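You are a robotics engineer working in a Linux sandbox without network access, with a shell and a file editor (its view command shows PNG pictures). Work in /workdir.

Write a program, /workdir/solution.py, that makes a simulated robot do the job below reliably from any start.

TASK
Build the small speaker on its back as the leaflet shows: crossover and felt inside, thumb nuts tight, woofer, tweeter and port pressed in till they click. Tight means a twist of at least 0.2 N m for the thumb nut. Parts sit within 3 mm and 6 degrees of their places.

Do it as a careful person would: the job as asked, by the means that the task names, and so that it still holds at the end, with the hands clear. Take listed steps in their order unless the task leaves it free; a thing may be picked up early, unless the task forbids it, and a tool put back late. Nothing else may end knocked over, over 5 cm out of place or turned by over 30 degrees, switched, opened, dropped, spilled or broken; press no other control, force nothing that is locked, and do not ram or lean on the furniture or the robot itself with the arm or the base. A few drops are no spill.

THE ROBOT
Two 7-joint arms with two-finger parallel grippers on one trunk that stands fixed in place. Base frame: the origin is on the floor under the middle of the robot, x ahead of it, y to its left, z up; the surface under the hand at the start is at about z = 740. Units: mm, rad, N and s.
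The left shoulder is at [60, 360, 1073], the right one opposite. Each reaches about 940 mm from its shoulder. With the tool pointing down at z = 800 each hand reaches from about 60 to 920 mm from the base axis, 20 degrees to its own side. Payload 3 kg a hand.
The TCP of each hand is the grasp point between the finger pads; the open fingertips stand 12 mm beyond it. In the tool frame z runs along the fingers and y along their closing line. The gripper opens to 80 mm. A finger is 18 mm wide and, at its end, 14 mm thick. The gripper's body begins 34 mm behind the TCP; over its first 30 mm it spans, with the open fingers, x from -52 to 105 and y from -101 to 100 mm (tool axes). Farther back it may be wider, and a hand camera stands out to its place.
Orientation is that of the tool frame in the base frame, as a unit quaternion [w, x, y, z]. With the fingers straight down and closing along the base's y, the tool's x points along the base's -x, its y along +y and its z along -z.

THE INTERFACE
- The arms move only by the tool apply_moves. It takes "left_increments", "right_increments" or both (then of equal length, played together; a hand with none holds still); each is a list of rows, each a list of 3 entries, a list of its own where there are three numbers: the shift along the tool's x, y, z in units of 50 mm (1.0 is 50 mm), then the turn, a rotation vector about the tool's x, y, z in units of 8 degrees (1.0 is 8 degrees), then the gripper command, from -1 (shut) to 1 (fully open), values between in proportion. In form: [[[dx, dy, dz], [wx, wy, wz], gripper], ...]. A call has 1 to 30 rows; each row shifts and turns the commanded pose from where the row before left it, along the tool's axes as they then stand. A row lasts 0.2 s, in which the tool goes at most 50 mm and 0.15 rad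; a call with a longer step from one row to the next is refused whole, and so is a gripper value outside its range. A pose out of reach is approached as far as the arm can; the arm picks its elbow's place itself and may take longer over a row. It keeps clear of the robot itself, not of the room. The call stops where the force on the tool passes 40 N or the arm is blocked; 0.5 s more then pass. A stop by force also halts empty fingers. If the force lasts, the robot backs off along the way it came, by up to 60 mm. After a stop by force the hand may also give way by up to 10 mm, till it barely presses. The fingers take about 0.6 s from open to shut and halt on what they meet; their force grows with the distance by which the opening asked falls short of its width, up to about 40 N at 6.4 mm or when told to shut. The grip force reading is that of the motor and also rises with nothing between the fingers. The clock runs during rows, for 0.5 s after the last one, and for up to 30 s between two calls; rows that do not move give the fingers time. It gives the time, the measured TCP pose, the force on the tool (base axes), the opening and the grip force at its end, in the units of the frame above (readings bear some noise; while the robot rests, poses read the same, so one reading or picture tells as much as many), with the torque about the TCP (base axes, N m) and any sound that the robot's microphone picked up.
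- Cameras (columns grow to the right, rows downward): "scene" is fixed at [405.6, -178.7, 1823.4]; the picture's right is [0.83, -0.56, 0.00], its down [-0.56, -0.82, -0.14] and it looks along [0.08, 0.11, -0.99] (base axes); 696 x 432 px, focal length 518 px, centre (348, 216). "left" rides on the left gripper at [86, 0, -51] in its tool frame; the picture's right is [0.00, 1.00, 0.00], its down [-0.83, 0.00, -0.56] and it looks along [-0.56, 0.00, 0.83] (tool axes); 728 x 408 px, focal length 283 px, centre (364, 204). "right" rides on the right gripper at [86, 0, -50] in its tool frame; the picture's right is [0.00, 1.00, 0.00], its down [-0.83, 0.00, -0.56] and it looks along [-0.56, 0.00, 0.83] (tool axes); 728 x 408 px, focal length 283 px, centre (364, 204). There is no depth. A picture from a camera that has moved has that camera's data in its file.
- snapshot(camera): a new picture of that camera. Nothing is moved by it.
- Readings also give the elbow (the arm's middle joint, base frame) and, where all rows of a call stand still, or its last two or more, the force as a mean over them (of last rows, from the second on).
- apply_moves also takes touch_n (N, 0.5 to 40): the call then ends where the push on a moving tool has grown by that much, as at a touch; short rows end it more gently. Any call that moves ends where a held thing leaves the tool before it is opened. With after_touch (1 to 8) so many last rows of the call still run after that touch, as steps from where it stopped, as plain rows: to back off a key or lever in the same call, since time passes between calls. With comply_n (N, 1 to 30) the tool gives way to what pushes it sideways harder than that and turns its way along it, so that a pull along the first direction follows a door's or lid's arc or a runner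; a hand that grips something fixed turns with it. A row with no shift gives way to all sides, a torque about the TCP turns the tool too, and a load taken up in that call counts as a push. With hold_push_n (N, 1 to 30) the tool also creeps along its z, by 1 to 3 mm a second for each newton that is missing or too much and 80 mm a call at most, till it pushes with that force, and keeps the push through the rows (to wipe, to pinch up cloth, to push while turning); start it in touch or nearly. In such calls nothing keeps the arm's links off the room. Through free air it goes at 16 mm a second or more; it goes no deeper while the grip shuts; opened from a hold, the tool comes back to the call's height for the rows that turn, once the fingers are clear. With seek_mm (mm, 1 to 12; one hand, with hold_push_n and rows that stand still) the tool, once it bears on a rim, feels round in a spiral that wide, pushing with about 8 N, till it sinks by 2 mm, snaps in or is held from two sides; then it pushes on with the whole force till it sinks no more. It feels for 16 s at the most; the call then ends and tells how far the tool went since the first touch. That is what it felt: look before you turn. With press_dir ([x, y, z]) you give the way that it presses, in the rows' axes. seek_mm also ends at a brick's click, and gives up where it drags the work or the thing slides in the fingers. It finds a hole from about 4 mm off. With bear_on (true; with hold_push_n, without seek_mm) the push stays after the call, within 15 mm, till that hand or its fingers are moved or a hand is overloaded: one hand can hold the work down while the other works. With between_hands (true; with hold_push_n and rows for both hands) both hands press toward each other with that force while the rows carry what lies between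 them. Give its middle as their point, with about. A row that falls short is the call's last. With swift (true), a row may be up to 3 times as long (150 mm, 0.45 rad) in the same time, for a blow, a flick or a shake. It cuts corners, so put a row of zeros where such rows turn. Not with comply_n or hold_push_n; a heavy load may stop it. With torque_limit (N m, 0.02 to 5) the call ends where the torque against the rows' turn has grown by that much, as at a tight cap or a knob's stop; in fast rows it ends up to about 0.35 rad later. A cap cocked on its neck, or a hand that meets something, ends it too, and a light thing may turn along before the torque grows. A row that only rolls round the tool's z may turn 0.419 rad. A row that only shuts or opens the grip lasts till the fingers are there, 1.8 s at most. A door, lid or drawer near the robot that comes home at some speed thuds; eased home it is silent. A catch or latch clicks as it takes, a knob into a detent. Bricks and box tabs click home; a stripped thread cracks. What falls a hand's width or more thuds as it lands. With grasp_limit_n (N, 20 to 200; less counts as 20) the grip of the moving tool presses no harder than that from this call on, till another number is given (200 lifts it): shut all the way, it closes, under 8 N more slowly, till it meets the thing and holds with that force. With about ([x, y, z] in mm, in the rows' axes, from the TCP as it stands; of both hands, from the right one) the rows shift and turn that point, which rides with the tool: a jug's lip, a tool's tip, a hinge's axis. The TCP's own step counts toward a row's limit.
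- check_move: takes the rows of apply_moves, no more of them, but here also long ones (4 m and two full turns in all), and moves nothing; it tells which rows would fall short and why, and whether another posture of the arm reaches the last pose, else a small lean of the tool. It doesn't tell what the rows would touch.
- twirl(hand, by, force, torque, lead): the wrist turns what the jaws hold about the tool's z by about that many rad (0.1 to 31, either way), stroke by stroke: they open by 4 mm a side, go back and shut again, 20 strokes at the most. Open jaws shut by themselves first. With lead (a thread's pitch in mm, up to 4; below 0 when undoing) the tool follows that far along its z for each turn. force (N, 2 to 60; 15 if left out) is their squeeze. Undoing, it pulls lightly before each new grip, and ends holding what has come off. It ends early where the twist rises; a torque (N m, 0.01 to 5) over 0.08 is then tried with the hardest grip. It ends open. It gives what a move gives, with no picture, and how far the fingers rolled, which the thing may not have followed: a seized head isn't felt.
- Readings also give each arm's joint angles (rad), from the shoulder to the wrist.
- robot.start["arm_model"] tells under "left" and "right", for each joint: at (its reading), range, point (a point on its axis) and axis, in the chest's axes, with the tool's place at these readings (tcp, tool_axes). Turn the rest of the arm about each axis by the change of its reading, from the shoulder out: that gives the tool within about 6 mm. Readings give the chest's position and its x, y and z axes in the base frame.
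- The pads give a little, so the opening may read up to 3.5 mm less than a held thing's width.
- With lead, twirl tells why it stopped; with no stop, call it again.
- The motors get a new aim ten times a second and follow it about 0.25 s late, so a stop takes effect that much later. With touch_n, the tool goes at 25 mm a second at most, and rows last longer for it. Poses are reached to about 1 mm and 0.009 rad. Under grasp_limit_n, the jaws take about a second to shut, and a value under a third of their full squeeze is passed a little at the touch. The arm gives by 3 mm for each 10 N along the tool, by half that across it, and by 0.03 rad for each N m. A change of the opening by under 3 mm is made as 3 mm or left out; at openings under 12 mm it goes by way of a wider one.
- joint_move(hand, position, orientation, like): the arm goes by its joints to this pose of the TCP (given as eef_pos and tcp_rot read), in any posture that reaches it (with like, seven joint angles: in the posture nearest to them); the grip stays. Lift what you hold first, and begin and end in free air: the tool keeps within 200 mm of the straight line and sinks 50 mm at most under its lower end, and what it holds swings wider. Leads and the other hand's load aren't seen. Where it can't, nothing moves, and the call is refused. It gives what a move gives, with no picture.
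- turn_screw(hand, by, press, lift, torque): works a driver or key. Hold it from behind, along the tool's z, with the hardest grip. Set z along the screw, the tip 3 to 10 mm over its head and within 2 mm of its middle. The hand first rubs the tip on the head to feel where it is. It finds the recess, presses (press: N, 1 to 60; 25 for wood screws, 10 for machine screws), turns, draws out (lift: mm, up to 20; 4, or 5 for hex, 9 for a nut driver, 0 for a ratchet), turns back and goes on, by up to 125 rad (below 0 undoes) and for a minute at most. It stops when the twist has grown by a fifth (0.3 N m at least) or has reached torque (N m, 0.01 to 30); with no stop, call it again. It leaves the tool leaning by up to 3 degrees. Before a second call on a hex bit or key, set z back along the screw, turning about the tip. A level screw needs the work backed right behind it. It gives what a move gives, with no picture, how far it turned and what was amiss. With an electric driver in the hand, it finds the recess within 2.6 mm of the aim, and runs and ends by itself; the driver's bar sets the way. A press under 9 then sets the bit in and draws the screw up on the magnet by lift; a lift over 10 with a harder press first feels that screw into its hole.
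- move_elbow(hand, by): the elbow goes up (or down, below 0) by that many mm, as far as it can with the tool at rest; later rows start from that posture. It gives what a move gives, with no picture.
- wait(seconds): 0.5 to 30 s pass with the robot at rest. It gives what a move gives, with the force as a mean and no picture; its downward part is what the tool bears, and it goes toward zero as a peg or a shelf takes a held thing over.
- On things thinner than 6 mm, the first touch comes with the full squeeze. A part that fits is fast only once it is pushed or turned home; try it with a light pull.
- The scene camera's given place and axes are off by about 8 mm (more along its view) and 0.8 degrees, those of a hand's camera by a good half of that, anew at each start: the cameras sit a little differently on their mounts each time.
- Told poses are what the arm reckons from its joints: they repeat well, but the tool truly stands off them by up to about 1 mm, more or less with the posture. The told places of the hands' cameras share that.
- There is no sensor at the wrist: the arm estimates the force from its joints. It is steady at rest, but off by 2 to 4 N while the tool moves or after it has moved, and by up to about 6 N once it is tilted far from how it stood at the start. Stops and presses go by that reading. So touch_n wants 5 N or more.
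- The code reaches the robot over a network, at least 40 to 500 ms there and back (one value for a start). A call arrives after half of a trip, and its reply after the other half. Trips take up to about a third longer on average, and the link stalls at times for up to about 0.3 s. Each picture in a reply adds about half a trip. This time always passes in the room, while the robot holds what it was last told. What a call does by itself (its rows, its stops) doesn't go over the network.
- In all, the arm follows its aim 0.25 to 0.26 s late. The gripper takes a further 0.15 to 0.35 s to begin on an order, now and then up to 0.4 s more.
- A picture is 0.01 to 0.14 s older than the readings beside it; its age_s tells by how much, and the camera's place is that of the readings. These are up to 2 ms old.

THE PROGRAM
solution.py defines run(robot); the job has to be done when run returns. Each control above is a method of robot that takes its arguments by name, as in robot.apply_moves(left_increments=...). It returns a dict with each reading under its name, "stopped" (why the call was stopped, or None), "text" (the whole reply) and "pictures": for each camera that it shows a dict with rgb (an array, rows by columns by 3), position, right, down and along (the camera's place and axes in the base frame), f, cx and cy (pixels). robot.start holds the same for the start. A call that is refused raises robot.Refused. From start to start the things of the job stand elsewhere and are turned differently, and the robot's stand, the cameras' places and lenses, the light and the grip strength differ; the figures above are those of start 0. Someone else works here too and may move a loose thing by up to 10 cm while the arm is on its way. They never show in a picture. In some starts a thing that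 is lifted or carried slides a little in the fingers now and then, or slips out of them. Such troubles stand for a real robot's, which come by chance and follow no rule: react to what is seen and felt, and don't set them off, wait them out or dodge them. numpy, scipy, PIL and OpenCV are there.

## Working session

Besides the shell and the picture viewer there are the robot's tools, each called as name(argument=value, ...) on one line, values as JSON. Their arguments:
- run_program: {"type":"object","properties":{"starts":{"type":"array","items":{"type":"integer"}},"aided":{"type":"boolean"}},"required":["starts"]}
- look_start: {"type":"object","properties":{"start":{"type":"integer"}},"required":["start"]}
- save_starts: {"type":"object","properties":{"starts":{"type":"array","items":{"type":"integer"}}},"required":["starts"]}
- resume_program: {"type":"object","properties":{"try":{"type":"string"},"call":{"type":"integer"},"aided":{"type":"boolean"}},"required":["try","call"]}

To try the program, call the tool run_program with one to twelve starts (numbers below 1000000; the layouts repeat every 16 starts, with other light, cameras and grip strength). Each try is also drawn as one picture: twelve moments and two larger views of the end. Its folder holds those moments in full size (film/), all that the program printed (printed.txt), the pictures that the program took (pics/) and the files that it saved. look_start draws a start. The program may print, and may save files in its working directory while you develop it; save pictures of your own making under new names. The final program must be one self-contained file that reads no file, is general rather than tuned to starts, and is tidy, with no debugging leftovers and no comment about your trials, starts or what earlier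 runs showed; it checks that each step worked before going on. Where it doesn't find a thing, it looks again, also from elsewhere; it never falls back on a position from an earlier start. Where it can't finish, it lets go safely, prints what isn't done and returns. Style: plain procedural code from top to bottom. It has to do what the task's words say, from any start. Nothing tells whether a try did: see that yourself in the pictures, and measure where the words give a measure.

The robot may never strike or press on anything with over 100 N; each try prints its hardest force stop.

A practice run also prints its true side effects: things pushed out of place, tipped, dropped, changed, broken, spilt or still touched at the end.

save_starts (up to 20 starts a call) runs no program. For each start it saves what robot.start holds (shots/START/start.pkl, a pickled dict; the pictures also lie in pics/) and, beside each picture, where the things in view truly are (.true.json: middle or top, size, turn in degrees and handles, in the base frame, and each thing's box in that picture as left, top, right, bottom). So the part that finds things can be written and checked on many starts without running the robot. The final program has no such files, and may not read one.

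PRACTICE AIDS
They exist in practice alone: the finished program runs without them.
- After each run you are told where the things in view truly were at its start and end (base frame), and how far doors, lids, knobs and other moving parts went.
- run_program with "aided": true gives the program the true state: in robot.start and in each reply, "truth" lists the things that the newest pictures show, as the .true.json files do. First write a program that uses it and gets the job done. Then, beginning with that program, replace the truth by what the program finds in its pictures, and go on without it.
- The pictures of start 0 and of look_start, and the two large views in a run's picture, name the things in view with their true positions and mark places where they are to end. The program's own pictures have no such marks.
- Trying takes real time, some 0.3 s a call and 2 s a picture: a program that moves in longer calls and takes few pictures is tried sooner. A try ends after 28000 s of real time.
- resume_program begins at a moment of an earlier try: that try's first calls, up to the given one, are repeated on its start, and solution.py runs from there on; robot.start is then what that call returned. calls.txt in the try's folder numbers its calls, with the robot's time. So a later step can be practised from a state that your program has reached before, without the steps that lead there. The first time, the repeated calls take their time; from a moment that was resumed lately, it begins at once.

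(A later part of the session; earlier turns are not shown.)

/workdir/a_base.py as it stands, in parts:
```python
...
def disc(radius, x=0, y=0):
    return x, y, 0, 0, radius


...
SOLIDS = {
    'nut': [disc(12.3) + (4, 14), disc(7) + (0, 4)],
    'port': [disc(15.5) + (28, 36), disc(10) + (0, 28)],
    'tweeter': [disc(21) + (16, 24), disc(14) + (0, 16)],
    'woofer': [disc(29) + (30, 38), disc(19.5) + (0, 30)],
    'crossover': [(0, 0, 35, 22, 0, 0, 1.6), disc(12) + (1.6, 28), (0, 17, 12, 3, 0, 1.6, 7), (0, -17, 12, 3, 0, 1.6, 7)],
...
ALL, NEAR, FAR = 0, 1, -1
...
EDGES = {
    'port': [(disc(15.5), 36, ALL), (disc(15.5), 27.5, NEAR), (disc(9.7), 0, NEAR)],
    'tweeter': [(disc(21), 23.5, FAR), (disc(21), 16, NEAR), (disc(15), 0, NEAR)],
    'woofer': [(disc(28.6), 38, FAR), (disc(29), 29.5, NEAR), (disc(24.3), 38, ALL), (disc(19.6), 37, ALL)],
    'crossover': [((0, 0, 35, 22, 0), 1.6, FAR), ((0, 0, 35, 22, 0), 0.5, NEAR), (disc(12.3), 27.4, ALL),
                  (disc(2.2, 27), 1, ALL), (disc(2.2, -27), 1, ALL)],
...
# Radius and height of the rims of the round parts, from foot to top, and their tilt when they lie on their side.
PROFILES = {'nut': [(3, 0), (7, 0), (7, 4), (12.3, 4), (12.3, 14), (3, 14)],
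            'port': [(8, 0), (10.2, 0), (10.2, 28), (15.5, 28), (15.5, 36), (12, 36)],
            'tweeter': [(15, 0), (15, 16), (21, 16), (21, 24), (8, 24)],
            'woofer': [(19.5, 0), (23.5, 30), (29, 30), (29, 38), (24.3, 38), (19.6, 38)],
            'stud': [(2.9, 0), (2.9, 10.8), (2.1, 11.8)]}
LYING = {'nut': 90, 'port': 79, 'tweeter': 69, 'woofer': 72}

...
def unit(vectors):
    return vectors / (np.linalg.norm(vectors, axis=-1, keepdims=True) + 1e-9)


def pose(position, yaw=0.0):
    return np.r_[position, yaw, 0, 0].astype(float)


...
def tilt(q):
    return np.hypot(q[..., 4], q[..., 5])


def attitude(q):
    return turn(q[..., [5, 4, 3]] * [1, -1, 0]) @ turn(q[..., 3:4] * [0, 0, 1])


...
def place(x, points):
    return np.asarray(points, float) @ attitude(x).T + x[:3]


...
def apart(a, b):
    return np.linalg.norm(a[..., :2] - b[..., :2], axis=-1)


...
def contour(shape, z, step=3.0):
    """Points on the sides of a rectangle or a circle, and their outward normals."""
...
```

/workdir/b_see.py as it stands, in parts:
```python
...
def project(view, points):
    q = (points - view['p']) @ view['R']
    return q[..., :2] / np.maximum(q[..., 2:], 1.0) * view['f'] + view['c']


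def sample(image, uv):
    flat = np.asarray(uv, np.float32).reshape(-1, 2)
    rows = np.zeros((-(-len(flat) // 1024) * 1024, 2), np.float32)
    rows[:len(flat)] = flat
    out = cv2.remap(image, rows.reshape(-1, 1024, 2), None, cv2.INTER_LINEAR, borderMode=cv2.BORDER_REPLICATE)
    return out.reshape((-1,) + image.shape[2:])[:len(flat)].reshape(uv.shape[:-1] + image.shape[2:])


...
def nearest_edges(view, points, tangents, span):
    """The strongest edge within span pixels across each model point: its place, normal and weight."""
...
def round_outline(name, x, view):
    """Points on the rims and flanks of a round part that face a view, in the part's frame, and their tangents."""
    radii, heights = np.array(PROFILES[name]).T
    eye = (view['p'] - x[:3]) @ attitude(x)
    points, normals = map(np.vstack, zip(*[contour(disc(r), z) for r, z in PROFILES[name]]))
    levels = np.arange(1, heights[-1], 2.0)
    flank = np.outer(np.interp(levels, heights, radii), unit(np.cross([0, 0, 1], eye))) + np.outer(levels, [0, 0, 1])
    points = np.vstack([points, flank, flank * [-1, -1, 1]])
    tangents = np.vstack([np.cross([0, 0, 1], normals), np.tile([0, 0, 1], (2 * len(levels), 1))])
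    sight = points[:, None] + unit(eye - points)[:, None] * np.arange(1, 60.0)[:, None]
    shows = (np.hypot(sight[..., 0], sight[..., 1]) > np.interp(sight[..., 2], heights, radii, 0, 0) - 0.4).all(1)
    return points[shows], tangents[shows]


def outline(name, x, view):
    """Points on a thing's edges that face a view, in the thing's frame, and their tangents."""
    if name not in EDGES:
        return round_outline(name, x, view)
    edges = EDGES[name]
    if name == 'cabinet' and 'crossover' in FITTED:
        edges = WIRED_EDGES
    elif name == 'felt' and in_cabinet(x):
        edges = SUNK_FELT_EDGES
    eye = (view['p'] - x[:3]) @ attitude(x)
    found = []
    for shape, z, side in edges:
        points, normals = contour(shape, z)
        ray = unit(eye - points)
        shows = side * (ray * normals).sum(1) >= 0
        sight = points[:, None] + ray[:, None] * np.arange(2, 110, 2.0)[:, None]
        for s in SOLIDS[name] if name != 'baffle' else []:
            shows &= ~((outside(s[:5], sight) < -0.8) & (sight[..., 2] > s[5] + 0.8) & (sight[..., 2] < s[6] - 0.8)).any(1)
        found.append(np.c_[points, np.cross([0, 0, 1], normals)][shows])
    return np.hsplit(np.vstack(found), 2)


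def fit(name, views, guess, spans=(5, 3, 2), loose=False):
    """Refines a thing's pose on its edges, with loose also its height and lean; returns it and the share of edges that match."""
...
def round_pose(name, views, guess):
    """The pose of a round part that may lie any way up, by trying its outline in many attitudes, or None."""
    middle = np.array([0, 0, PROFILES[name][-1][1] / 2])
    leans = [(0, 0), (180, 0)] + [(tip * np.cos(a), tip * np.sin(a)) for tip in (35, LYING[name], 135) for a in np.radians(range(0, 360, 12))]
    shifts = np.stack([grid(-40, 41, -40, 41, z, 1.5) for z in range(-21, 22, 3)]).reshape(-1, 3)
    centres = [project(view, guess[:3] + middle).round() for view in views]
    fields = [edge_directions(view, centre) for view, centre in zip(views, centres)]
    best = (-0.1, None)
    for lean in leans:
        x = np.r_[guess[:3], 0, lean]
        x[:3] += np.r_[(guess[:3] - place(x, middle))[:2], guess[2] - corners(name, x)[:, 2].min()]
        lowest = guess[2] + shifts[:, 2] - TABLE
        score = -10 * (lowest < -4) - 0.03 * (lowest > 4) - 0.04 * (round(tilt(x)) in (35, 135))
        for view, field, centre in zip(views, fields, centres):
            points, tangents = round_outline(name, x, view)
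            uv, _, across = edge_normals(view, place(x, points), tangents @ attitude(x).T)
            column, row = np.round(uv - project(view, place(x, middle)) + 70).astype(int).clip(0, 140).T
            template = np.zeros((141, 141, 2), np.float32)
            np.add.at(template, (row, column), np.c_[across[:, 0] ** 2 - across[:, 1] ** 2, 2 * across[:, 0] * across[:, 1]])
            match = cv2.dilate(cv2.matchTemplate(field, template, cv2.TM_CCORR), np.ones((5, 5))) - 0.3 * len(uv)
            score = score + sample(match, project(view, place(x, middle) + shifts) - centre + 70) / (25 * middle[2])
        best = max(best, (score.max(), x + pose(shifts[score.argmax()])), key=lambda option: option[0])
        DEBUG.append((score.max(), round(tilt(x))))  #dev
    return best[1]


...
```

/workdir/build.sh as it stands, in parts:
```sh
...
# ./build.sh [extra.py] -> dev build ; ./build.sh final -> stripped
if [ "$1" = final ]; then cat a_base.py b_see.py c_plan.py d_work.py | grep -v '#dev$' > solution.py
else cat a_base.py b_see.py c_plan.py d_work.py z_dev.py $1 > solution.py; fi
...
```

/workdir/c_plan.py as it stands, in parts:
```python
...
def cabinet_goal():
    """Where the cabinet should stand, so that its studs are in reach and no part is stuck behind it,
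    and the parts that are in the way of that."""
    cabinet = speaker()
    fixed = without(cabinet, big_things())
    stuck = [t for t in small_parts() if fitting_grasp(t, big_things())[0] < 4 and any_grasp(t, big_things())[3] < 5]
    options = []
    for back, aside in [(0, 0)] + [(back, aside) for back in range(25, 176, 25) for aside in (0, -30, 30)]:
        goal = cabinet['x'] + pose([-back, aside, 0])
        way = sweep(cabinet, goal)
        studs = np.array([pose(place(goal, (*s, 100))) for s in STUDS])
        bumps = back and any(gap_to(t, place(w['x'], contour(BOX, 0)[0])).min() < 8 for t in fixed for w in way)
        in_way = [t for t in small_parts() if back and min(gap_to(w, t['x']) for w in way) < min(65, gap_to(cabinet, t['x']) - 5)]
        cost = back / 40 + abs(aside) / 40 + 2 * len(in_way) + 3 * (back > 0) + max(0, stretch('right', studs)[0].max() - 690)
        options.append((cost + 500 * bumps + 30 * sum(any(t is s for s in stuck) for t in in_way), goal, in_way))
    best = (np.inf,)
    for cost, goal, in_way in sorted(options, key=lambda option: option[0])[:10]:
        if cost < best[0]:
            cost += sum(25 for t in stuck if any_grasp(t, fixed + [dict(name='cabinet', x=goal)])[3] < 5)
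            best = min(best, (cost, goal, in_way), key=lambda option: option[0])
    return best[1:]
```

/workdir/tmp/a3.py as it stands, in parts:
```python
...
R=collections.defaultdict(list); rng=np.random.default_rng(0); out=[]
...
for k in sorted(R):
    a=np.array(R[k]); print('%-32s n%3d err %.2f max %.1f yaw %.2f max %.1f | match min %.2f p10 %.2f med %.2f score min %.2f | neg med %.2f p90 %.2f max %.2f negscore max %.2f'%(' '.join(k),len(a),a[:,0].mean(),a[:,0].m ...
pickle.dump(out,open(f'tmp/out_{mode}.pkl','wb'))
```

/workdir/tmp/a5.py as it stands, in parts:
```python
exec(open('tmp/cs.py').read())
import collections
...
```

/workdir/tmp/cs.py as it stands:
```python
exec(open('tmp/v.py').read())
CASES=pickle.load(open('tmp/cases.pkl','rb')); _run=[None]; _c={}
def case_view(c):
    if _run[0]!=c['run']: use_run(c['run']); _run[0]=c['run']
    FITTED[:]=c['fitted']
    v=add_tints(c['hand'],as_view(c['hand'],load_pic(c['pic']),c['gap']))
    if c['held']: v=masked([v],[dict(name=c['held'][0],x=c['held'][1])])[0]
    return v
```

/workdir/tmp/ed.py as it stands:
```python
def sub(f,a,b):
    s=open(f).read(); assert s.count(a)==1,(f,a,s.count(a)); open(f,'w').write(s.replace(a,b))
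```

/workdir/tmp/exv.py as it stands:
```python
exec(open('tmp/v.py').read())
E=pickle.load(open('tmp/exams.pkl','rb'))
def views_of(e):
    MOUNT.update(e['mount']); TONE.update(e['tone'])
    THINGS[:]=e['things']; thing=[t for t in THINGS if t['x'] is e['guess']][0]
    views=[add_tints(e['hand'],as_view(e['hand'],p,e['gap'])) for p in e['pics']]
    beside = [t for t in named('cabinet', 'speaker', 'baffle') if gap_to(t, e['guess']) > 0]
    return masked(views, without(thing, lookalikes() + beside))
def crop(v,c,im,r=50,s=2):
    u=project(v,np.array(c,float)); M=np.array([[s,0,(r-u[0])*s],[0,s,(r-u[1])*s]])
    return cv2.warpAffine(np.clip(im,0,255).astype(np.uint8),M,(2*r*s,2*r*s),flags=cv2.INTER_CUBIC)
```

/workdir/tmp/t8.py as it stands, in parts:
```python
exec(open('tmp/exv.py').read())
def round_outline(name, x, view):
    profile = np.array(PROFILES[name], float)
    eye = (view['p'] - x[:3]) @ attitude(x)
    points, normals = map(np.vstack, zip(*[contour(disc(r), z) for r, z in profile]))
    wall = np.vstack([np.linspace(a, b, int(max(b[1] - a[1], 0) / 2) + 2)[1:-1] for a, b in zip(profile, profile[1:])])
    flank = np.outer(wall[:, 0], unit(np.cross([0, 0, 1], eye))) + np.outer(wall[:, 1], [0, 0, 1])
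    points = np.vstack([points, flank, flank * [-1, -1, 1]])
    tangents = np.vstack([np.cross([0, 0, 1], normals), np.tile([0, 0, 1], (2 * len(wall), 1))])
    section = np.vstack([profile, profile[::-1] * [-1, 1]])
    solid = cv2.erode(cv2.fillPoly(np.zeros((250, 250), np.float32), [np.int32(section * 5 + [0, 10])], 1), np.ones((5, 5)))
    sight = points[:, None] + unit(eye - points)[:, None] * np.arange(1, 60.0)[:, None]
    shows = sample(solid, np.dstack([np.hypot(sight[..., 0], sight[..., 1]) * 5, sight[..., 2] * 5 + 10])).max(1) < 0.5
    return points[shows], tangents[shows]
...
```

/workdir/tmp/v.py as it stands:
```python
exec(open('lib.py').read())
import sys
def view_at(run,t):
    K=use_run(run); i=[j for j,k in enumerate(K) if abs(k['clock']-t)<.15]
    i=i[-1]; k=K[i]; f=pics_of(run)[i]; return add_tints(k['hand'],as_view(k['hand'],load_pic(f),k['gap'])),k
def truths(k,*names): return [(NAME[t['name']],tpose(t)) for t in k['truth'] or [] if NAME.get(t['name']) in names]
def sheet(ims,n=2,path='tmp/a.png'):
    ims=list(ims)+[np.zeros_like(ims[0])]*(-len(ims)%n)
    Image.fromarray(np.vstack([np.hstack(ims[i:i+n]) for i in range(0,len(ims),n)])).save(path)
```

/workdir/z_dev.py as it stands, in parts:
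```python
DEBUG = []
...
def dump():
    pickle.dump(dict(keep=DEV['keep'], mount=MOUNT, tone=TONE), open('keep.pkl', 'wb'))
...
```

View /workdir/tmp/b.png

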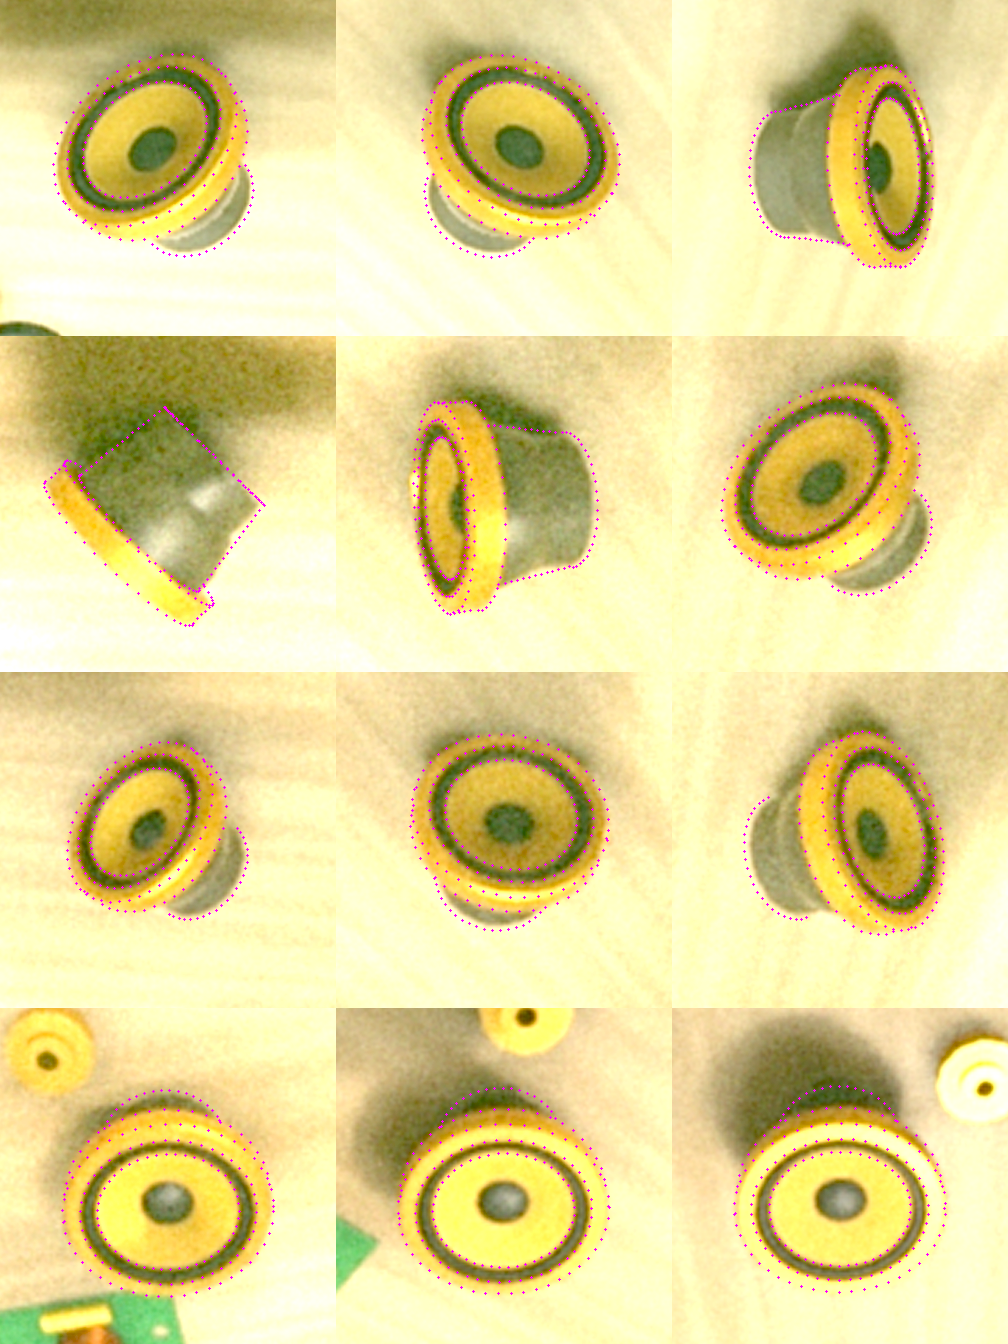

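View /workdir/tmp/a.png

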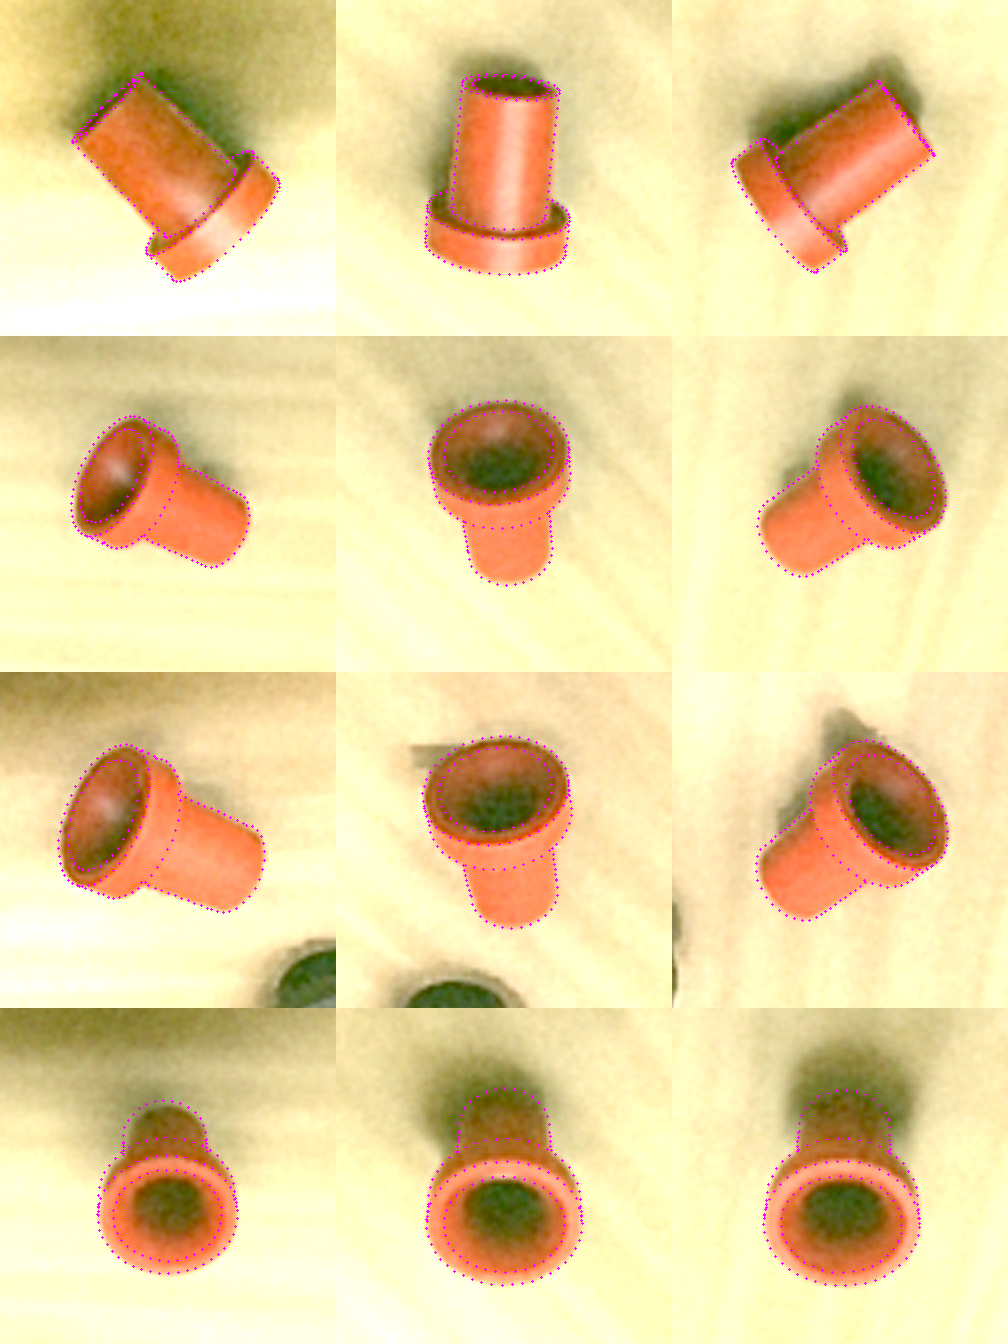

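```bash
cd /workdir && cat > tmp/t9.py <<'EOF'
__name__='x'
exec(open('tmp/t8.py').read())
P0={'tweeter':[(14.3,0),(15.8,16),(21,16),(21,22.5),(18.5,24),(8.3,21.5)],
    'woofer':[(19,0),(23.5,30),(29,30),(28.6,37.5),(24.3,38),(19.6,37),(6.5,30)],
    'port':[(8.5,0),(10,0),(10.4,28),(15.3,28),(15.3,35.5),(13,36)],
    'nut':PROFILES['nut']}
for name in sys.argv[1:]:
    PROFILES[name]=np.array(P0[name],float); EDGES.pop(name,None); C=[]
    for i,e in enumerate(E):
        if e['name']!=name: continue
        V=views_of(e); c=np.array(e['true']['centre'],float); h=PROFILES[name][:,1].max()/2; tl=e['true']['tilt']; best=[]
        for a in np.radians(range(0,360,20) if 0<tl<180 else [0]):
            x=np.r_[c,0,tl*np.cos(a),tl*np.sin(a)]; x[:3]+=c-place(x,(0,0,h))
            best.append(fit(name,V,x,(5,3,2),loose=True))
        C.append([V,max(best,key=lambda b:b[1])[0],tl])
    for it in range(4):
        prof=PROFILES[name]; A=[[] for _ in prof]; ms=[]
        for c in C:
            c[1],m=fit(name,c[0],c[1],(2,2),loose=True); x=c[1]; ms.append(m)
            for v in c[0]:
                pts,tg=round_outline(name,x,v); ok=sample(v['open'],project(v,place(x,pts)))>.99; pts,tg=pts[ok],tg[ok]
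                uv,ac,w=nearest_edges(v,place(x,pts),tg@attitude(x).T,2)
                f=lambda p:((project(v,place(x,p))-uv)*ac).sum(1)
                r0=f(pts); jr=f(pts+unit(pts*[1,1,0]))-r0; jz=f(pts+[0,0,1])-r0
                for k,(r,z) in enumerate(prof):
                    s=(abs(np.hypot(pts[:,0],pts[:,1])-r)<1e-3)&(abs(pts[:,2]-z)<1e-3)&(tg[:,2]==0)
                    A[k].append(np.c_[r0,jr,jz,w][s])
        for k in range(len(prof)):
            a=np.vstack(A[k]); d=least_squares(lambda d:np.r_[(a[:,0]+a[:,1:3]@d)*a[:,3],d*2],[0,0],loss='cauchy',f_scale=.5).x
            if it==3: print('  rim',prof[k],len(a),'hit %.2f'%np.mean((abs(a[:,0])<1.2)&(a[:,3]>.3)))
            prof[k]+=d
        print(name,it,'match %.2f'%np.mean(ms),prof.round(1).tolist(),flush=True)
EOF
(python tmp/t9.py tweeter port > tmp/o0.txt & python tmp/t9.py woofer nut > tmp/o1.txt; wait); cat tmp/o0.txt tmp/o1.txt; python tmp/ds.py 'runs/028*' 'runs/032*'
```

```text
tweeter 0 match 0.62 [[14.4, -0.1], [15.6, 16.0], [20.9, 15.9], [20.8, 22.8], [19.6, 24.1], [8.1, 21.2]]
tweeter 1 match 0.69 [[14.4, -0.1], [15.5, 16.1], [20.9, 16.0], [20.7, 23.0], [20.2, 23.8], [8.0, 21.2]]
tweeter 2 match 0.74 [[14.4, -0.2], [15.5, 16.0], [20.9, 16.0], [20.6, 23.4], [20.5, 23.5], [7.9, 21.1]]
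  rim [14.39 -0.17] 1109 hit 0.71
  rim [15.53 16.05] 418 hit 0.77
  rim [20.88 15.96] 1328 hit 0.64
  rim [20.58 23.38] 1766 hit 0.87
  rim [20.49 23.54] 1763 hit 0.87
  rim [ 7.93 21.15] 644 hit 0.33
tweeter 3 match 0.74 [[14.4, -0.2], [15.6, 16.0], [20.9, 15.9], [20.6, 23.4], [20.6, 23.4], [7.9, 21.1]]
port 0 match 0.74 [[8.6, -0.2], [9.6, -0.2], [10.5, 28.6], [15.3, 27.7], [15.3, 35.5], [12.9, 36.5]]
port 1 match 0.76 [[9.1, -0.4], [9.4, -0.3], [10.7, 29.5], [15.3, 27.6], [15.3, 35.5], [12.8, 36.8]]
port 2 match 0.77 [[9.3, -0.4], [9.3, -0.3], [10.8, 29.7], [15.3, 27.6], [15.3, 35.5], [12.8, 36.9]]
  rim [ 9.27 -0.38] 1179 hit 0.79
  rim [ 9.34 -0.33] 1231 hit 0.80
  rim [10.81 29.71] 267 hit 0.67
  rim [15.27 27.61] 1955 hit 0.83
  rim [15.35 35.52] 2853 hit 0.89
  rim [12.81 36.9 ] 2211 hit 0.48
port 3 match 0.78 [[9.4, -0.4], [9.4, -0.3], [10.7, 29.8], [15.3, 27.6], [15.3, 35.5], [12.8, 36.9]]
woofer 0 match 0.80 [[18.7, 0.5], [23.5, 29.8], [28.8, 29.9], [28.2, 38.0], [24.2, 38.1], [19.6, 36.4], [7.5, 31.2]]
woofer 1 match 0.87 [[18.8, 0.6], [23.6, 29.9], [28.8, 30.0], [28.1, 38.1], [24.1, 38.1], [19.6, 36.3], [7.6, 31.3]]
woofer 2 match 0.87 [[18.8, 0.6], [23.6, 29.9], [28.8, 30.0], [28.0, 38.1], [24.1, 38.1], [19.5, 36.3], [7.6, 31.3]]
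  rim [18.78  0.58] 1246 hit 0.85
  rim [23.6  29.92] 218 hit 0.91
  rim [28.79 30.02] 1348 hit 0.86
  rim [28.01 38.09] 2229 hit 0.68
  rim [24.06 38.08] 2088 hit 0.95
  rim [19.54 36.29] 2064 hit 0.95
  rim [ 7.59 31.27] 922 hit 0.95
woofer 3 match 0.86 [[18.8, 0.6], [23.6, 30.0], [28.8, 30.0], [28.0, 38.1], [24.0, 38.1], [19.5, 36.3], [7.6, 31.3]]
nut 0 match 0.87 [[2.7, 0.1], [6.6, 0.0], [7.0, 4.0], [12.1, 4.0], [12.2, 13.9], [2.8, 14.0]]
nut 1 match 0.87 [[2.6, 0.1], [6.5, -0.0], [7.0, 3.9], [12.1, 4.0], [12.2, 13.9], [2.8, 14.1]]
nut 2 match 0.87 [[2.6, 0.0], [6.5, -0.0], [7.0, 3.9], [12.1, 4.0], [12.2, 13.9], [2.8, 14.1]]
  rim [2.63 0.01] 180 hit 1.00
  rim [ 6.52 -0.01] 306 hit 0.53
  rim [6.96 3.86] 193 hit 0.46
  rim [12.12  3.98] 1383 hit 0.78
  rim [12.2  13.94] 1848 hit 0.95
  rim [ 2.78 14.08] 540 hit 0.96
nut 3 match 0.87 [[2.6, -0.0], [6.5, -0.0], [7.0, 3.7], [12.1, 4.0], [12.2, 14.0], [2.8, 14.1]]
Counter({('find', 'baffle'): 238, ('find', 'cabinet'): 173, ('find', 'nut'): 148, ('hand', 'nut'): 130, ('find', 'felt'): 55, ('find', 'crossover'): 49, ('hand', 'baffle'): 46, ('hand', 'crossover'): 45, ('hand', 'tweeter'): 39, ('hand', 'felt'): 38, ('hand', 'woofer'): 34, ('hand', 'port'): 32, ('find', 'tweeter'): 32, ('find', 'port'): 21, ('find', 'woofer'): 19})
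```

```bash
cd /workdir && cat > tmp/t10.py <<'EOF'
exec(open('tmp/cs.py').read())
old_outline=round_outline; OLDP=dict(PROFILES)
src=open('tmp/t8.py').read(); exec(src[src.index('def round_outline'):src.index('EDGES0')]); new_outline=round_outline
NEWP=dict(PROFILES,tweeter=[(14.4,0),(15.6,16),(20.9,16),(20.6,23.5),(8,21.2)],port=[(9.4,0),(10.6,28),(15.3,28),(15.3,35.5),(12.8,36)],
 woofer=[(18.8,0),(23.6,30),(28.8,30),(28,38),(24,38),(19.5,36.3),(7.6,31.3)],nut=[(2.7,0),(6.6,0),(7,4),(12.2,4),(12.2,14),(2.8,14)])
E0=dict(EDGES); R={}
for c in CASES:
    n=c['name']
    if n not in sys.argv[1:] or c['tilt']>3 or apart(c['guess'],c['true'])>10: continue
    v=case_view(c); row=[]
    for new in (0,1):
        EDGES.clear(); EDGES.update({k:e for k,e in E0.items() if not(new and k in NEWP)}); PROFILES.update(NEWP if new else OLDP); round_outline=new_outline if new else old_outline
        x,m=fit(n,[v],c['guess'],(5,3,2) if c['kind']=='hand' else (8,5,3,2))
        sunk=max(fit(n,[v],c['guess']-pose([0,0,d]))[1] for d in (4,7,11)) if c['kind']=='hand' else 0
        d=(x-c['true'])[:3]@v['tool']; row+=[d[0],d[1],m,sunk]
    R.setdefault((n,c['kind']),[]).append(row+[(c['guess']-c['true'])[2]])
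for k,r in R.items():
    r=np.array(r); g=r[abs(r[:,-1])<1.6]; print(k,len(g))
    for o in (0,4): print('   mean',g[:,o:o+2].mean(0),'sd',g[:,o:o+2].std(0),'max %.1f'%np.hypot(g[:,o],g[:,o+1]).max(),'match',np.percentile(g[:,o+2],[0,10,50]),'margin',np.percentile(g[:,o+2]-g[:,o+3],[0,10,50]))
    for b in r[abs(r[:,-1])>=1.6]: print('      off',b)
EOF
(python tmp/t10.py tweeter port woofer > tmp/o0.txt & python tmp/t10.py nut > tmp/o1.txt; wait); cat tmp/o0.txt; cat tmp/o1.txt | grep -v off; grep -c off tmp/o1.txt
```

```text
('port', 'find') 21
   mean [0.2  0.28] sd [0.63 0.49] max 1.9 match [0.72 0.73 0.81] margin [0.72 0.73 0.81]
   mean [0.08 0.35] sd [0.67 0.5 ] max 1.9 match [0.45 0.59 0.68] margin [0.45 0.59 0.68]
('port', 'hand') 32
   mean [0.28 0.3 ] sd [0.6  0.44] max 1.7 match [0.48 0.65 0.81] margin [0.09 0.22 0.43]
   mean [0.33 0.5 ] sd [0.64 0.45] max 1.8 match [0.35 0.42 0.56] margin [0.07 0.14 0.27]
('woofer', 'find') 19
   mean [0.08 0.26] sd [0.79 0.59] max 2.1 match [0.56 0.75 0.81] margin [0.56 0.75 0.81]
   mean [0.16 0.28] sd [0.74 0.57] max 2.1 match [0.77 0.83 0.87] margin [0.77 0.83 0.87]
('woofer', 'hand') 34
   mean [0.3  0.41] sd [0.69 0.5 ] max 1.9 match [0.42 0.51 0.7 ] margin [0.17 0.25 0.46]
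   mean [0.47 0.39] sd [0.64 0.49] max 1.8 match [0.66 0.71 0.82] margin [0.39 0.45 0.58]
('tweeter', 'find') 32
   mean [0.3  0.01] sd [0.65 0.59] max 1.9 match [0.4  0.47 0.57] margin [0.4  0.47 0.57]
   mean [0.17 0.11] sd [0.65 0.59] max 1.9 match [0.5  0.57 0.65] margin [0.5  0.57 0.65]
('tweeter', 'hand') 39
   mean [0.77 0.09] sd [0.86 0.63] max 2.9 match [0.31 0.38 0.53] margin [0.04 0.15 0.31]
   mean [0.59 0.27] sd [0.89 0.51] max 2.5 match [0.39 0.45 0.52] margin [0.09 0.2  0.27]
('nut', 'find') 146
   mean [0.04 0.27] sd [0.65 0.51] max 1.9 match [0.48 0.91 0.95] margin [0.48 0.91 0.95]
   mean [0.11 0.28] sd [0.66 0.53] max 2.4 match [0.5  0.91 0.95] margin [0.5  0.91 0.95]
('nut', 'hand') 128
   mean [0.1  0.26] sd [0.76 0.5 ] max 2.1 match [0.55 0.88 0.93] margin [0.35 0.56 0.64]
   mean [0.17 0.27] sd [0.75 0.51] max 2.1 match [0.46 0.76 0.89] margin [0.22 0.48 0.58]
2
```

```bash
cd /workdir && python - <<'EOF'
exec(open('tmp/ed.py').read())
s=open('a_base.py').read()
a=s.index("    'port': [(disc(15.5), 36, ALL)"); b=s.index("    'crossover': [((0, 0, 35, 22, 0), 1.6, FAR)")
s=s[:a]+s[b:]
a=s.index("PROFILES = {"); b=s.index("LYING = ")
s=s[:a]+'''PROFILES = {'nut': [(2.7, 0), (6.6, 0), (7, 4), (12.2, 4), (12.2, 14), (2.8, 14)],
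            'port': [(9.4, 0), (10.6, 28), (15.3, 28), (15.3, 35.6)],
            'tweeter': [(14.4, 0), (15.6, 16), (20.9, 16), (20.6, 23.5), (8, 21.2)],
            'woofer': [(18.8, 0), (23.6, 30), (28.8, 30), (28, 38), (24, 38), (19.5, 36.3), (7.6, 31.3)],
            'stud': [(2.9, 0), (2.9, 10.8), (2.1, 11.8)]}
'''+s[b:]
s=s.replace("'tweeter': 69, 'woofer': 72}","'tweeter': 68, 'woofer': 72}")
open('a_base.py','w').write(s)
s=open('b_see.py').read()
a=s.index("    radii, heights = np.array(PROFILES[name]).T"); b=s.index("def outline(")
s=s[:a]+'''    profile = np.array(PROFILES[name])
    eye = (view['p'] - x[:3]) @ attitude(x)
    points, normals = map(np.vstack, zip(*[contour(disc(r), z) for r, z in profile]))
    wall = np.vstack([np.linspace(a, b, int(max(b[1] - a[1], 0) / 2) + 2)[1:-1] for a, b in zip(profile, profile[1:])])
    flank = wall @ [unit(np.cross([0, 0, 1], eye)), [0, 0, 1]]
    points = np.vstack([points, flank, flank * [-1, -1, 1]])
    tangents = np.vstack([np.cross([0, 0, 1], normals), np.tile([0, 0, 1], (2 * len(wall), 1))])
    section = np.vstack([profile, profile[::-1] * [-1, 1]]) * 5 + [0, 10]
    solid = cv2.erode(cv2.fillPoly(np.zeros((250, 250), np.float32), [np.int32(section)], 1), np.ones((5, 5)))
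    sight = points[:, None] + unit(eye - points)[:, None] * np.arange(1, 60.0)[:, None]
    shows = sample(solid, np.dstack([np.hypot(sight[..., 0], sight[..., 1]), sight[..., 2]]) * 5 + [0, 10]).max(1) < 0.5
    return points[shows], tangents[shows]


'''+s[b:]
open('b_see.py','w').write(s)
sub('b_see.py',"middle = np.array([0, 0, PROFILES[name][-1][1] / 2])","middle = np.array([0, 0, SOLIDS[name][0][6] / 2])")
sub('b_see.py',"    best = (-0.1, None)\n","    options = []\n")
sub('b_see.py','''        best = max(best, (score.max(), x + pose(shifts[score.argmax()])), key=lambda option: option[0])
        DEBUG.append((score.max(), round(tilt(x))))  #dev
    return best[1]
''','''        options.append((score.max(), x + pose(shifts[score.argmax()])))
    DEBUG[:] = options  #dev
    score, x = max(options, key=lambda option: option[0])
    return x if score > -0.1 else None
''')
EOF
cat > tmp/t6.py <<'EOF'
exec(open('tmp/exv.py').read())
import time
part=int(sys.argv[1]); out={}
for i,e in enumerate(E):
    if i%2!=part: continue
    V=views_of(e); t0=time.time(); n=e['name']
    x=round_pose(n,V,e['guess']); h=max(s[6] for s in SOLIDS[n])/2
    by={}
    for s,y in sorted(DEBUG,key=lambda o:o[0]): by[round(tilt(y))]=(s,y)
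    R={t:fit(n,V,y,(4,3,2),loose=True) for t,(s,y) in by.items()}
    out[i]=(list(DEBUG),R)
    print(i,n,e['true']['tilt'],'got',round(tilt(x)),' | '.join('%d:%.2f>%d %.2f'%(t,by[t][0],tilt(R[t][0]),R[t][1]) for t in sorted(by)),'%.0fs'%(time.time()-t0),flush=True)
pickle.dump(out,open('tmp/opt%d.pkl'%part,'wb'))
EOF
(python tmp/t6.py 0 > tmp/o0.txt & python tmp/t6.py 1 > tmp/o1.txt; wait); cat tmp/o0.txt tmp/o1.txt | sort -k2,2 -k3,3n
```

```text
3 nut 0 got 0 0:0.39>1 0.86 | 35:0.06>32 0.63 | 90:-0.13>89 0.46 | 135:-0.05>131 0.40 | 180:0.05>180 0.51 11s
47 nut 0 got 0 0:0.52>1 0.91 | 35:0.19>1 0.91 | 90:-0.04>84 0.48 | 135:0.10>132 0.53 | 180:0.19>181 0.55 9s
50 nut 0 got 0 0:0.47>0 0.90 | 35:0.16>2 0.86 | 90:-0.07>86 0.48 | 135:0.03>133 0.49 | 180:0.16>180 0.54 10s
51 nut 0 got 0 0:0.54>0 0.90 | 35:0.17>2 0.76 | 90:-0.06>83 0.47 | 135:0.03>132 0.47 | 180:0.19>180 0.54 10s
52 nut 0 got 0 0:0.49>0 0.92 | 35:0.16>2 0.81 | 90:-0.06>86 0.48 | 135:0.04>132 0.50 | 180:0.14>180 0.56 9s
53 nut 0 got 0 0:0.47>0 0.90 | 35:0.15>2 0.79 | 90:-0.08>85 0.49 | 135:0.03>131 0.47 | 180:0.15>180 0.53 10s
54 nut 0 got 0 0:0.55>0 0.93 | 35:0.20>0 0.91 | 90:-0.05>85 0.52 | 135:0.09>133 0.52 | 180:0.18>179 0.55 10s
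56 nut 0 got 0 0:0.57>0 0.91 | 35:0.19>1 0.91 | 90:-0.05>88 0.50 | 135:0.09>133 0.52 | 180:0.22>179 0.54 11s
63 nut 0 got 0 0:0.49>1 0.91 | 35:0.17>1 0.91 | 90:-0.08>84 0.51 | 135:0.08>131 0.48 | 180:0.17>181 0.54 9s
64 nut 0 got 0 0:0.49>1 0.91 | 35:0.17>1 0.90 | 90:-0.08>88 0.49 | 135:0.05>130 0.50 | 180:0.18>179 0.53 10s
65 nut 0 got 0 0:0.54>2 0.87 | 35:0.23>3 0.85 | 90:-0.03>88 0.49 | 135:0.11>134 0.45 | 180:0.19>182 0.53 10s
66 nut 0 got 0 0:0.57>0 0.92 | 35:0.27>0 0.91 | 90:-0.00>90 0.43 | 135:0.19>132 0.50 | 180:0.24>180 0.55 9s
67 nut 0 got 0 0:0.51>2 0.91 | 35:0.19>2 0.90 | 90:-0.03>86 0.48 | 135:0.08>130 0.48 | 180:0.15>181 0.53 9s
68 nut 0 got 0 0:0.55>0 0.92 | 35:0.21>0 0.91 | 90:-0.04>91 0.46 | 135:0.12>131 0.48 | 180:0.19>181 0.54 9s
55 nut 90 got 90 0:0.01>15 0.55 | 35:0.01>24 0.55 | 90:0.32>90 0.77 | 135:-0.15>137 0.47 | 180:-0.15>195 0.39 11s
4 nut 131 got 135 0:0.12>33 0.62 | 35:0.06>34 0.62 | 90:-0.12>86 0.47 | 135:0.23>130 0.77 | 180:-0.00>187 0.55 9s
18 nut 180 got 180 0:0.36>1 0.80 | 35:0.22>37 0.59 | 90:-0.00>90 0.56 | 135:0.08>138 0.51 | 180:0.55>181 0.79 12s
19 nut 180 got 180 0:0.34>2 0.80 | 35:0.23>2 0.79 | 90:-0.03>88 0.55 | 135:0.06>142 0.52 | 180:0.47>181 0.78 12s
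29 nut 180 got 180 0:0.37>1 0.81 | 35:0.20>2 0.74 | 90:0.03>82 0.50 | 135:0.03>143 0.47 | 180:0.56>180 0.79 10s
30 nut 180 got 180 0:0.33>0 0.83 | 35:0.23>0 0.82 | 90:-0.04>94 0.54 | 135:0.07>133 0.53 | 180:0.55>180 0.78 10s
10 port 0 got 0 0:0.23>0 0.78 | 35:0.02>33 0.65 | 79:-0.04>81 0.35 | 135:-0.01>144 0.56 | 180:0.03>184 0.46 12s
12 port 0 got 0 0:0.22>0 0.78 | 35:0.07>31 0.65 | 79:-0.04>77 0.33 | 135:0.01>140 0.52 | 180:0.01>184 0.37 11s
14 port 0 got 0 0:0.21>0 0.80 | 35:0.01>34 0.67 | 79:-0.06>85 0.37 | 135:-0.02>143 0.52 | 180:-0.03>186 0.39 10s
37 port 0 got 0 0:0.21>0 0.80 | 35:0.04>32 0.70 | 79:-0.06>82 0.40 | 135:-0.03>139 0.54 | 180:-0.02>185 0.38 11s
39 port 0 got 0 0:0.17>0 0.73 | 35:0.05>33 0.65 | 79:-0.06>78 0.35 | 135:-0.01>140 0.48 | 180:-0.04>178 0.32 10s
41 port 0 got 0 0:0.22>0 0.85 | 35:0.04>35 0.74 | 79:-0.06>82 0.42 | 135:-0.03>139 0.58 | 180:0.00>186 0.39 9s
43 port 0 got 0 0:0.21>0 0.79 | 35:0.05>32 0.73 | 79:-0.05>79 0.26 | 135:-0.01>140 0.52 | 180:-0.00>179 0.38 9s
45 port 0 got 0 0:0.18>0 0.79 | 35:0.05>33 0.70 | 79:-0.06>80 0.41 | 135:-0.02>142 0.50 | 180:-0.02>186 0.40 9s
48 port 0 got 0 0:0.23>0 0.81 | 35:0.04>36 0.75 | 79:-0.05>89 0.30 | 135:-0.02>143 0.55 | 180:0.00>180 0.36 9s
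69 port 0 got 0 0:0.22>0 0.80 | 35:0.04>31 0.68 | 79:-0.04>79 0.33 | 135:-0.02>143 0.44 | 180:0.03>180 0.42 9s
9 port 0 got 0 0:0.21>0 0.81 | 35:0.04>36 0.72 | 79:-0.04>80 0.33 | 135:-0.00>145 0.54 | 180:0.03>182 0.41 11s
11 port 79 got 79 0:-0.09>5 0.33 | 35:-0.07>32 0.43 | 79:0.04>79 0.90 | 135:-0.12>139 0.43 | 180:-0.08>184 0.38 11s
13 port 79 got 79 0:-0.11>4 0.28 | 35:-0.10>45 0.43 | 79:0.04>79 0.91 | 135:-0.10>135 0.45 | 180:-0.17>184 0.26 11s
27 port 79 got 79 0:-0.03>10 0.42 | 35:-0.07>35 0.45 | 79:0.10>78 0.90 | 135:-0.12>133 0.34 | 180:-0.08>174 0.39 11s
36 port 79 got 79 0:-0.03>7 0.42 | 35:-0.07>32 0.49 | 79:0.12>77 0.91 | 135:-0.13>139 0.38 | 180:-0.08>187 0.37 11s
38 port 79 got 79 0:-0.09>6 0.35 | 35:-0.08>37 0.45 | 79:0.02>79 0.93 | 135:-0.12>139 0.40 | 180:-0.09>182 0.33 11s
40 port 79 got 79 0:-0.06>7 0.45 | 35:-0.07>37 0.35 | 79:0.21>78 0.86 | 135:-0.13>133 0.44 | 180:-0.08>174 0.37 9s
42 port 79 got 79 0:-0.08>6 0.36 | 35:-0.08>31 0.35 | 79:0.04>79 0.92 | 135:-0.12>136 0.41 | 180:-0.10>174 0.34 9s
44 port 79 got 79 0:-0.09>2 0.34 | 35:-0.08>34 0.37 | 79:0.04>79 0.92 | 135:-0.13>129 0.37 | 180:-0.09>182 0.33 9s
46 port 79 got 79 0:-0.08>4 0.29 | 35:-0.08>35 0.41 | 79:0.06>79 0.94 | 135:-0.10>133 0.44 | 180:-0.10>179 0.34 9s
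8 port 79 got 79 0:-0.03>7 0.40 | 35:-0.07>36 0.48 | 79:0.14>77 0.84 | 135:-0.11>132 0.38 | 180:-0.05>175 0.42 10s
1 port 83 got 79 0:-0.09>7 0.43 | 35:-0.10>32 0.49 | 79:0.00>83 0.85 | 135:-0.14>140 0.38 | 180:-0.12>182 0.48 12s
7 port 83 got 79 0:-0.10>11 0.45 | 35:-0.09>30 0.51 | 79:-0.00>82 0.87 | 135:-0.13>138 0.45 | 180:-0.12>179 0.41 10s
20 port 180 got 180 0:-0.08>5 0.38 | 35:-0.08>37 0.36 | 79:-0.08>72 0.37 | 135:-0.11>134 0.39 | 180:0.23>181 0.74 11s
28 tweeter 0 got 0 0:0.36>1 0.72 | 35:0.10>23 0.61 | 68:0.03>61 0.47 | 135:0.06>136 0.56 | 180:0.06>199 0.37 9s
49 tweeter 0 got 0 0:0.32>2 0.66 | 35:0.11>26 0.51 | 68:0.03>63 0.41 | 135:0.05>137 0.48 | 180:0.10>190 0.40 9s
59 tweeter 0 got 0 0:0.33>1 0.69 | 35:0.09>26 0.53 | 68:0.04>57 0.45 | 135:0.10>142 0.54 | 180:0.13>189 0.42 10s
62 tweeter 0 got 0 0:0.36>2 0.66 | 35:0.09>26 0.52 | 68:0.02>60 0.42 | 135:0.07>136 0.48 | 180:0.10>187 0.36 9s
72 tweeter 0 got 180 0:0.19>1 0.57 | 35:0.17>29 0.44 | 68:0.04>64 0.46 | 135:0.11>136 0.52 | 180:0.22>198 0.42 9s
73 tweeter 0 got 0 0:0.28>1 0.58 | 35:0.14>25 0.45 | 68:0.03>62 0.40 | 135:0.13>135 0.49 | 180:0.10>189 0.34 9s
74 tweeter 0 got 0 0:0.30>1 0.57 | 35:0.12>27 0.44 | 68:0.03>63 0.42 | 135:0.10>143 0.51 | 180:0.10>188 0.36 9s
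75 tweeter 0 got 0 0:0.32>1 0.61 | 35:0.12>20 0.47 | 68:0.04>66 0.43 | 135:0.08>143 0.49 | 180:0.11>172 0.39 10s
57 tweeter 68 got 68 0:-0.01>19 0.39 | 35:-0.06>30 0.25 | 68:0.06>67 0.82 | 135:-0.12>142 0.34 | 180:0.06>189 0.40 10s
58 tweeter 68 got 68 0:-0.01>9 0.36 | 35:-0.08>26 0.36 | 68:0.22>67 0.84 | 135:-0.14>133 0.32 | 180:0.03>190 0.40 10s
70 tweeter 68 got 68 0:-0.08>8 0.35 | 35:-0.11>38 0.26 | 68:0.01>68 0.72 | 135:-0.09>148 0.30 | 180:-0.04>180 0.38 10s
15 tweeter 180 got 180 0:-0.02>9 0.51 | 35:-0.10>33 0.53 | 68:-0.11>55 0.41 | 135:-0.07>135 0.40 | 180:0.33>179 0.76 9s
17 tweeter 180 got 180 0:0.05>5 0.60 | 35:-0.04>32 0.60 | 68:-0.07>59 0.36 | 135:-0.03>142 0.46 | 180:0.43>180 0.75 10s
2 tweeter 180 got 180 0:-0.03>8 0.54 | 35:-0.08>34 0.50 | 68:-0.12>49 0.41 | 135:-0.07>138 0.40 | 180:0.36>179 0.77 10s
71 tweeter 180 got 180 0:0.05>8 0.53 | 35:-0.05>39 0.44 | 68:-0.09>57 0.39 | 135:-0.04>140 0.44 | 180:0.42>179 0.79 10s
16 woofer 0 got 0 0:0.55>0 0.88 | 35:0.12>10 0.63 | 72:-0.01>75 0.34 | 135:0.06>141 0.45 | 180:0.02>184 0.36 11s
21 woofer 0 got 0 0:0.56>0 0.88 | 35:0.13>11 0.64 | 72:-0.01>73 0.36 | 135:0.05>139 0.43 | 180:0.02>179 0.37 11s
23 woofer 0 got 0 0:0.54>0 0.85 | 35:0.06>9 0.61 | 72:-0.02>70 0.35 | 135:0.04>140 0.41 | 180:0.02>185 0.47 11s
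34 woofer 0 got 0 0:0.55>0 0.87 | 35:0.12>13 0.64 | 72:-0.05>69 0.38 | 135:0.04>141 0.45 | 180:0.02>183 0.51 12s
60 woofer 0 got 0 0:0.62>0 0.90 | 35:0.03>8 0.64 | 72:-0.05>76 0.37 | 135:0.03>139 0.45 | 180:0.01>184 0.35 10s
61 woofer 0 got 0 0:0.57>0 0.89 | 35:0.03>33 0.49 | 72:-0.06>74 0.33 | 135:0.02>138 0.51 | 180:0.01>187 0.49 10s
0 woofer 72 got 72 0:-0.05>3 0.35 | 35:-0.08>21 0.37 | 72:0.28>71 0.88 | 135:-0.00>136 0.50 | 180:-0.02>185 0.38 12s
22 woofer 72 got 72 0:-0.20>1 0.24 | 35:-0.19>35 0.26 | 72:0.28>71 0.78 | 135:-0.14>141 0.37 | 180:-0.08>174 0.31 11s
24 woofer 72 got 72 0:0.03>3 0.38 | 35:-0.02>45 0.38 | 72:0.22>71 0.88 | 135:0.02>133 0.44 | 180:0.01>185 0.34 11s
26 woofer 72 got 72 0:-0.05>4 0.36 | 35:-0.08>41 0.37 | 72:0.31>71 0.91 | 135:-0.02>135 0.50 | 180:-0.04>185 0.37 12s
31 woofer 72 got 72 0:-0.05>2 0.36 | 35:-0.07>42 0.36 | 72:0.32>71 0.88 | 135:-0.01>135 0.49 | 180:-0.04>186 0.41 11s
32 woofer 72 got 72 0:-0.07>1 0.33 | 35:-0.11>42 0.34 | 72:0.35>71 0.84 | 135:-0.06>135 0.46 | 180:-0.02>183 0.41 11s
33 woofer 72 got 72 0:-0.06>5 0.37 | 35:-0.10>38 0.37 | 72:0.32>71 0.85 | 135:-0.05>138 0.45 | 180:-0.01>181 0.43 11s
35 woofer 72 got 72 0:-0.17>6 0.27 | 35:-0.18>34 0.30 | 72:0.04>71 0.85 | 135:-0.12>131 0.42 | 180:-0.08>168 0.34 12s
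5 woofer 72 got 72 0:-0.04>2 0.42 | 35:-0.10>45 0.36 | 72:0.29>71 0.86 | 135:-0.01>135 0.46 | 180:-0.03>187 0.37 10s
25 woofer 180 got 180 0:-0.13>3 0.24 | 35:-0.16>30 0.33 | 72:-0.16>76 0.28 | 135:-0.12>140 0.28 | 180:0.12>180 0.86 12s
6 woofer 180 got 180 0:-0.13>1 0.25 | 35:-0.18>29 0.27 | 72:-0.16>74 0.29 | 135:-0.13>137 0.35 | 180:0.13>180 0.86 10s
```

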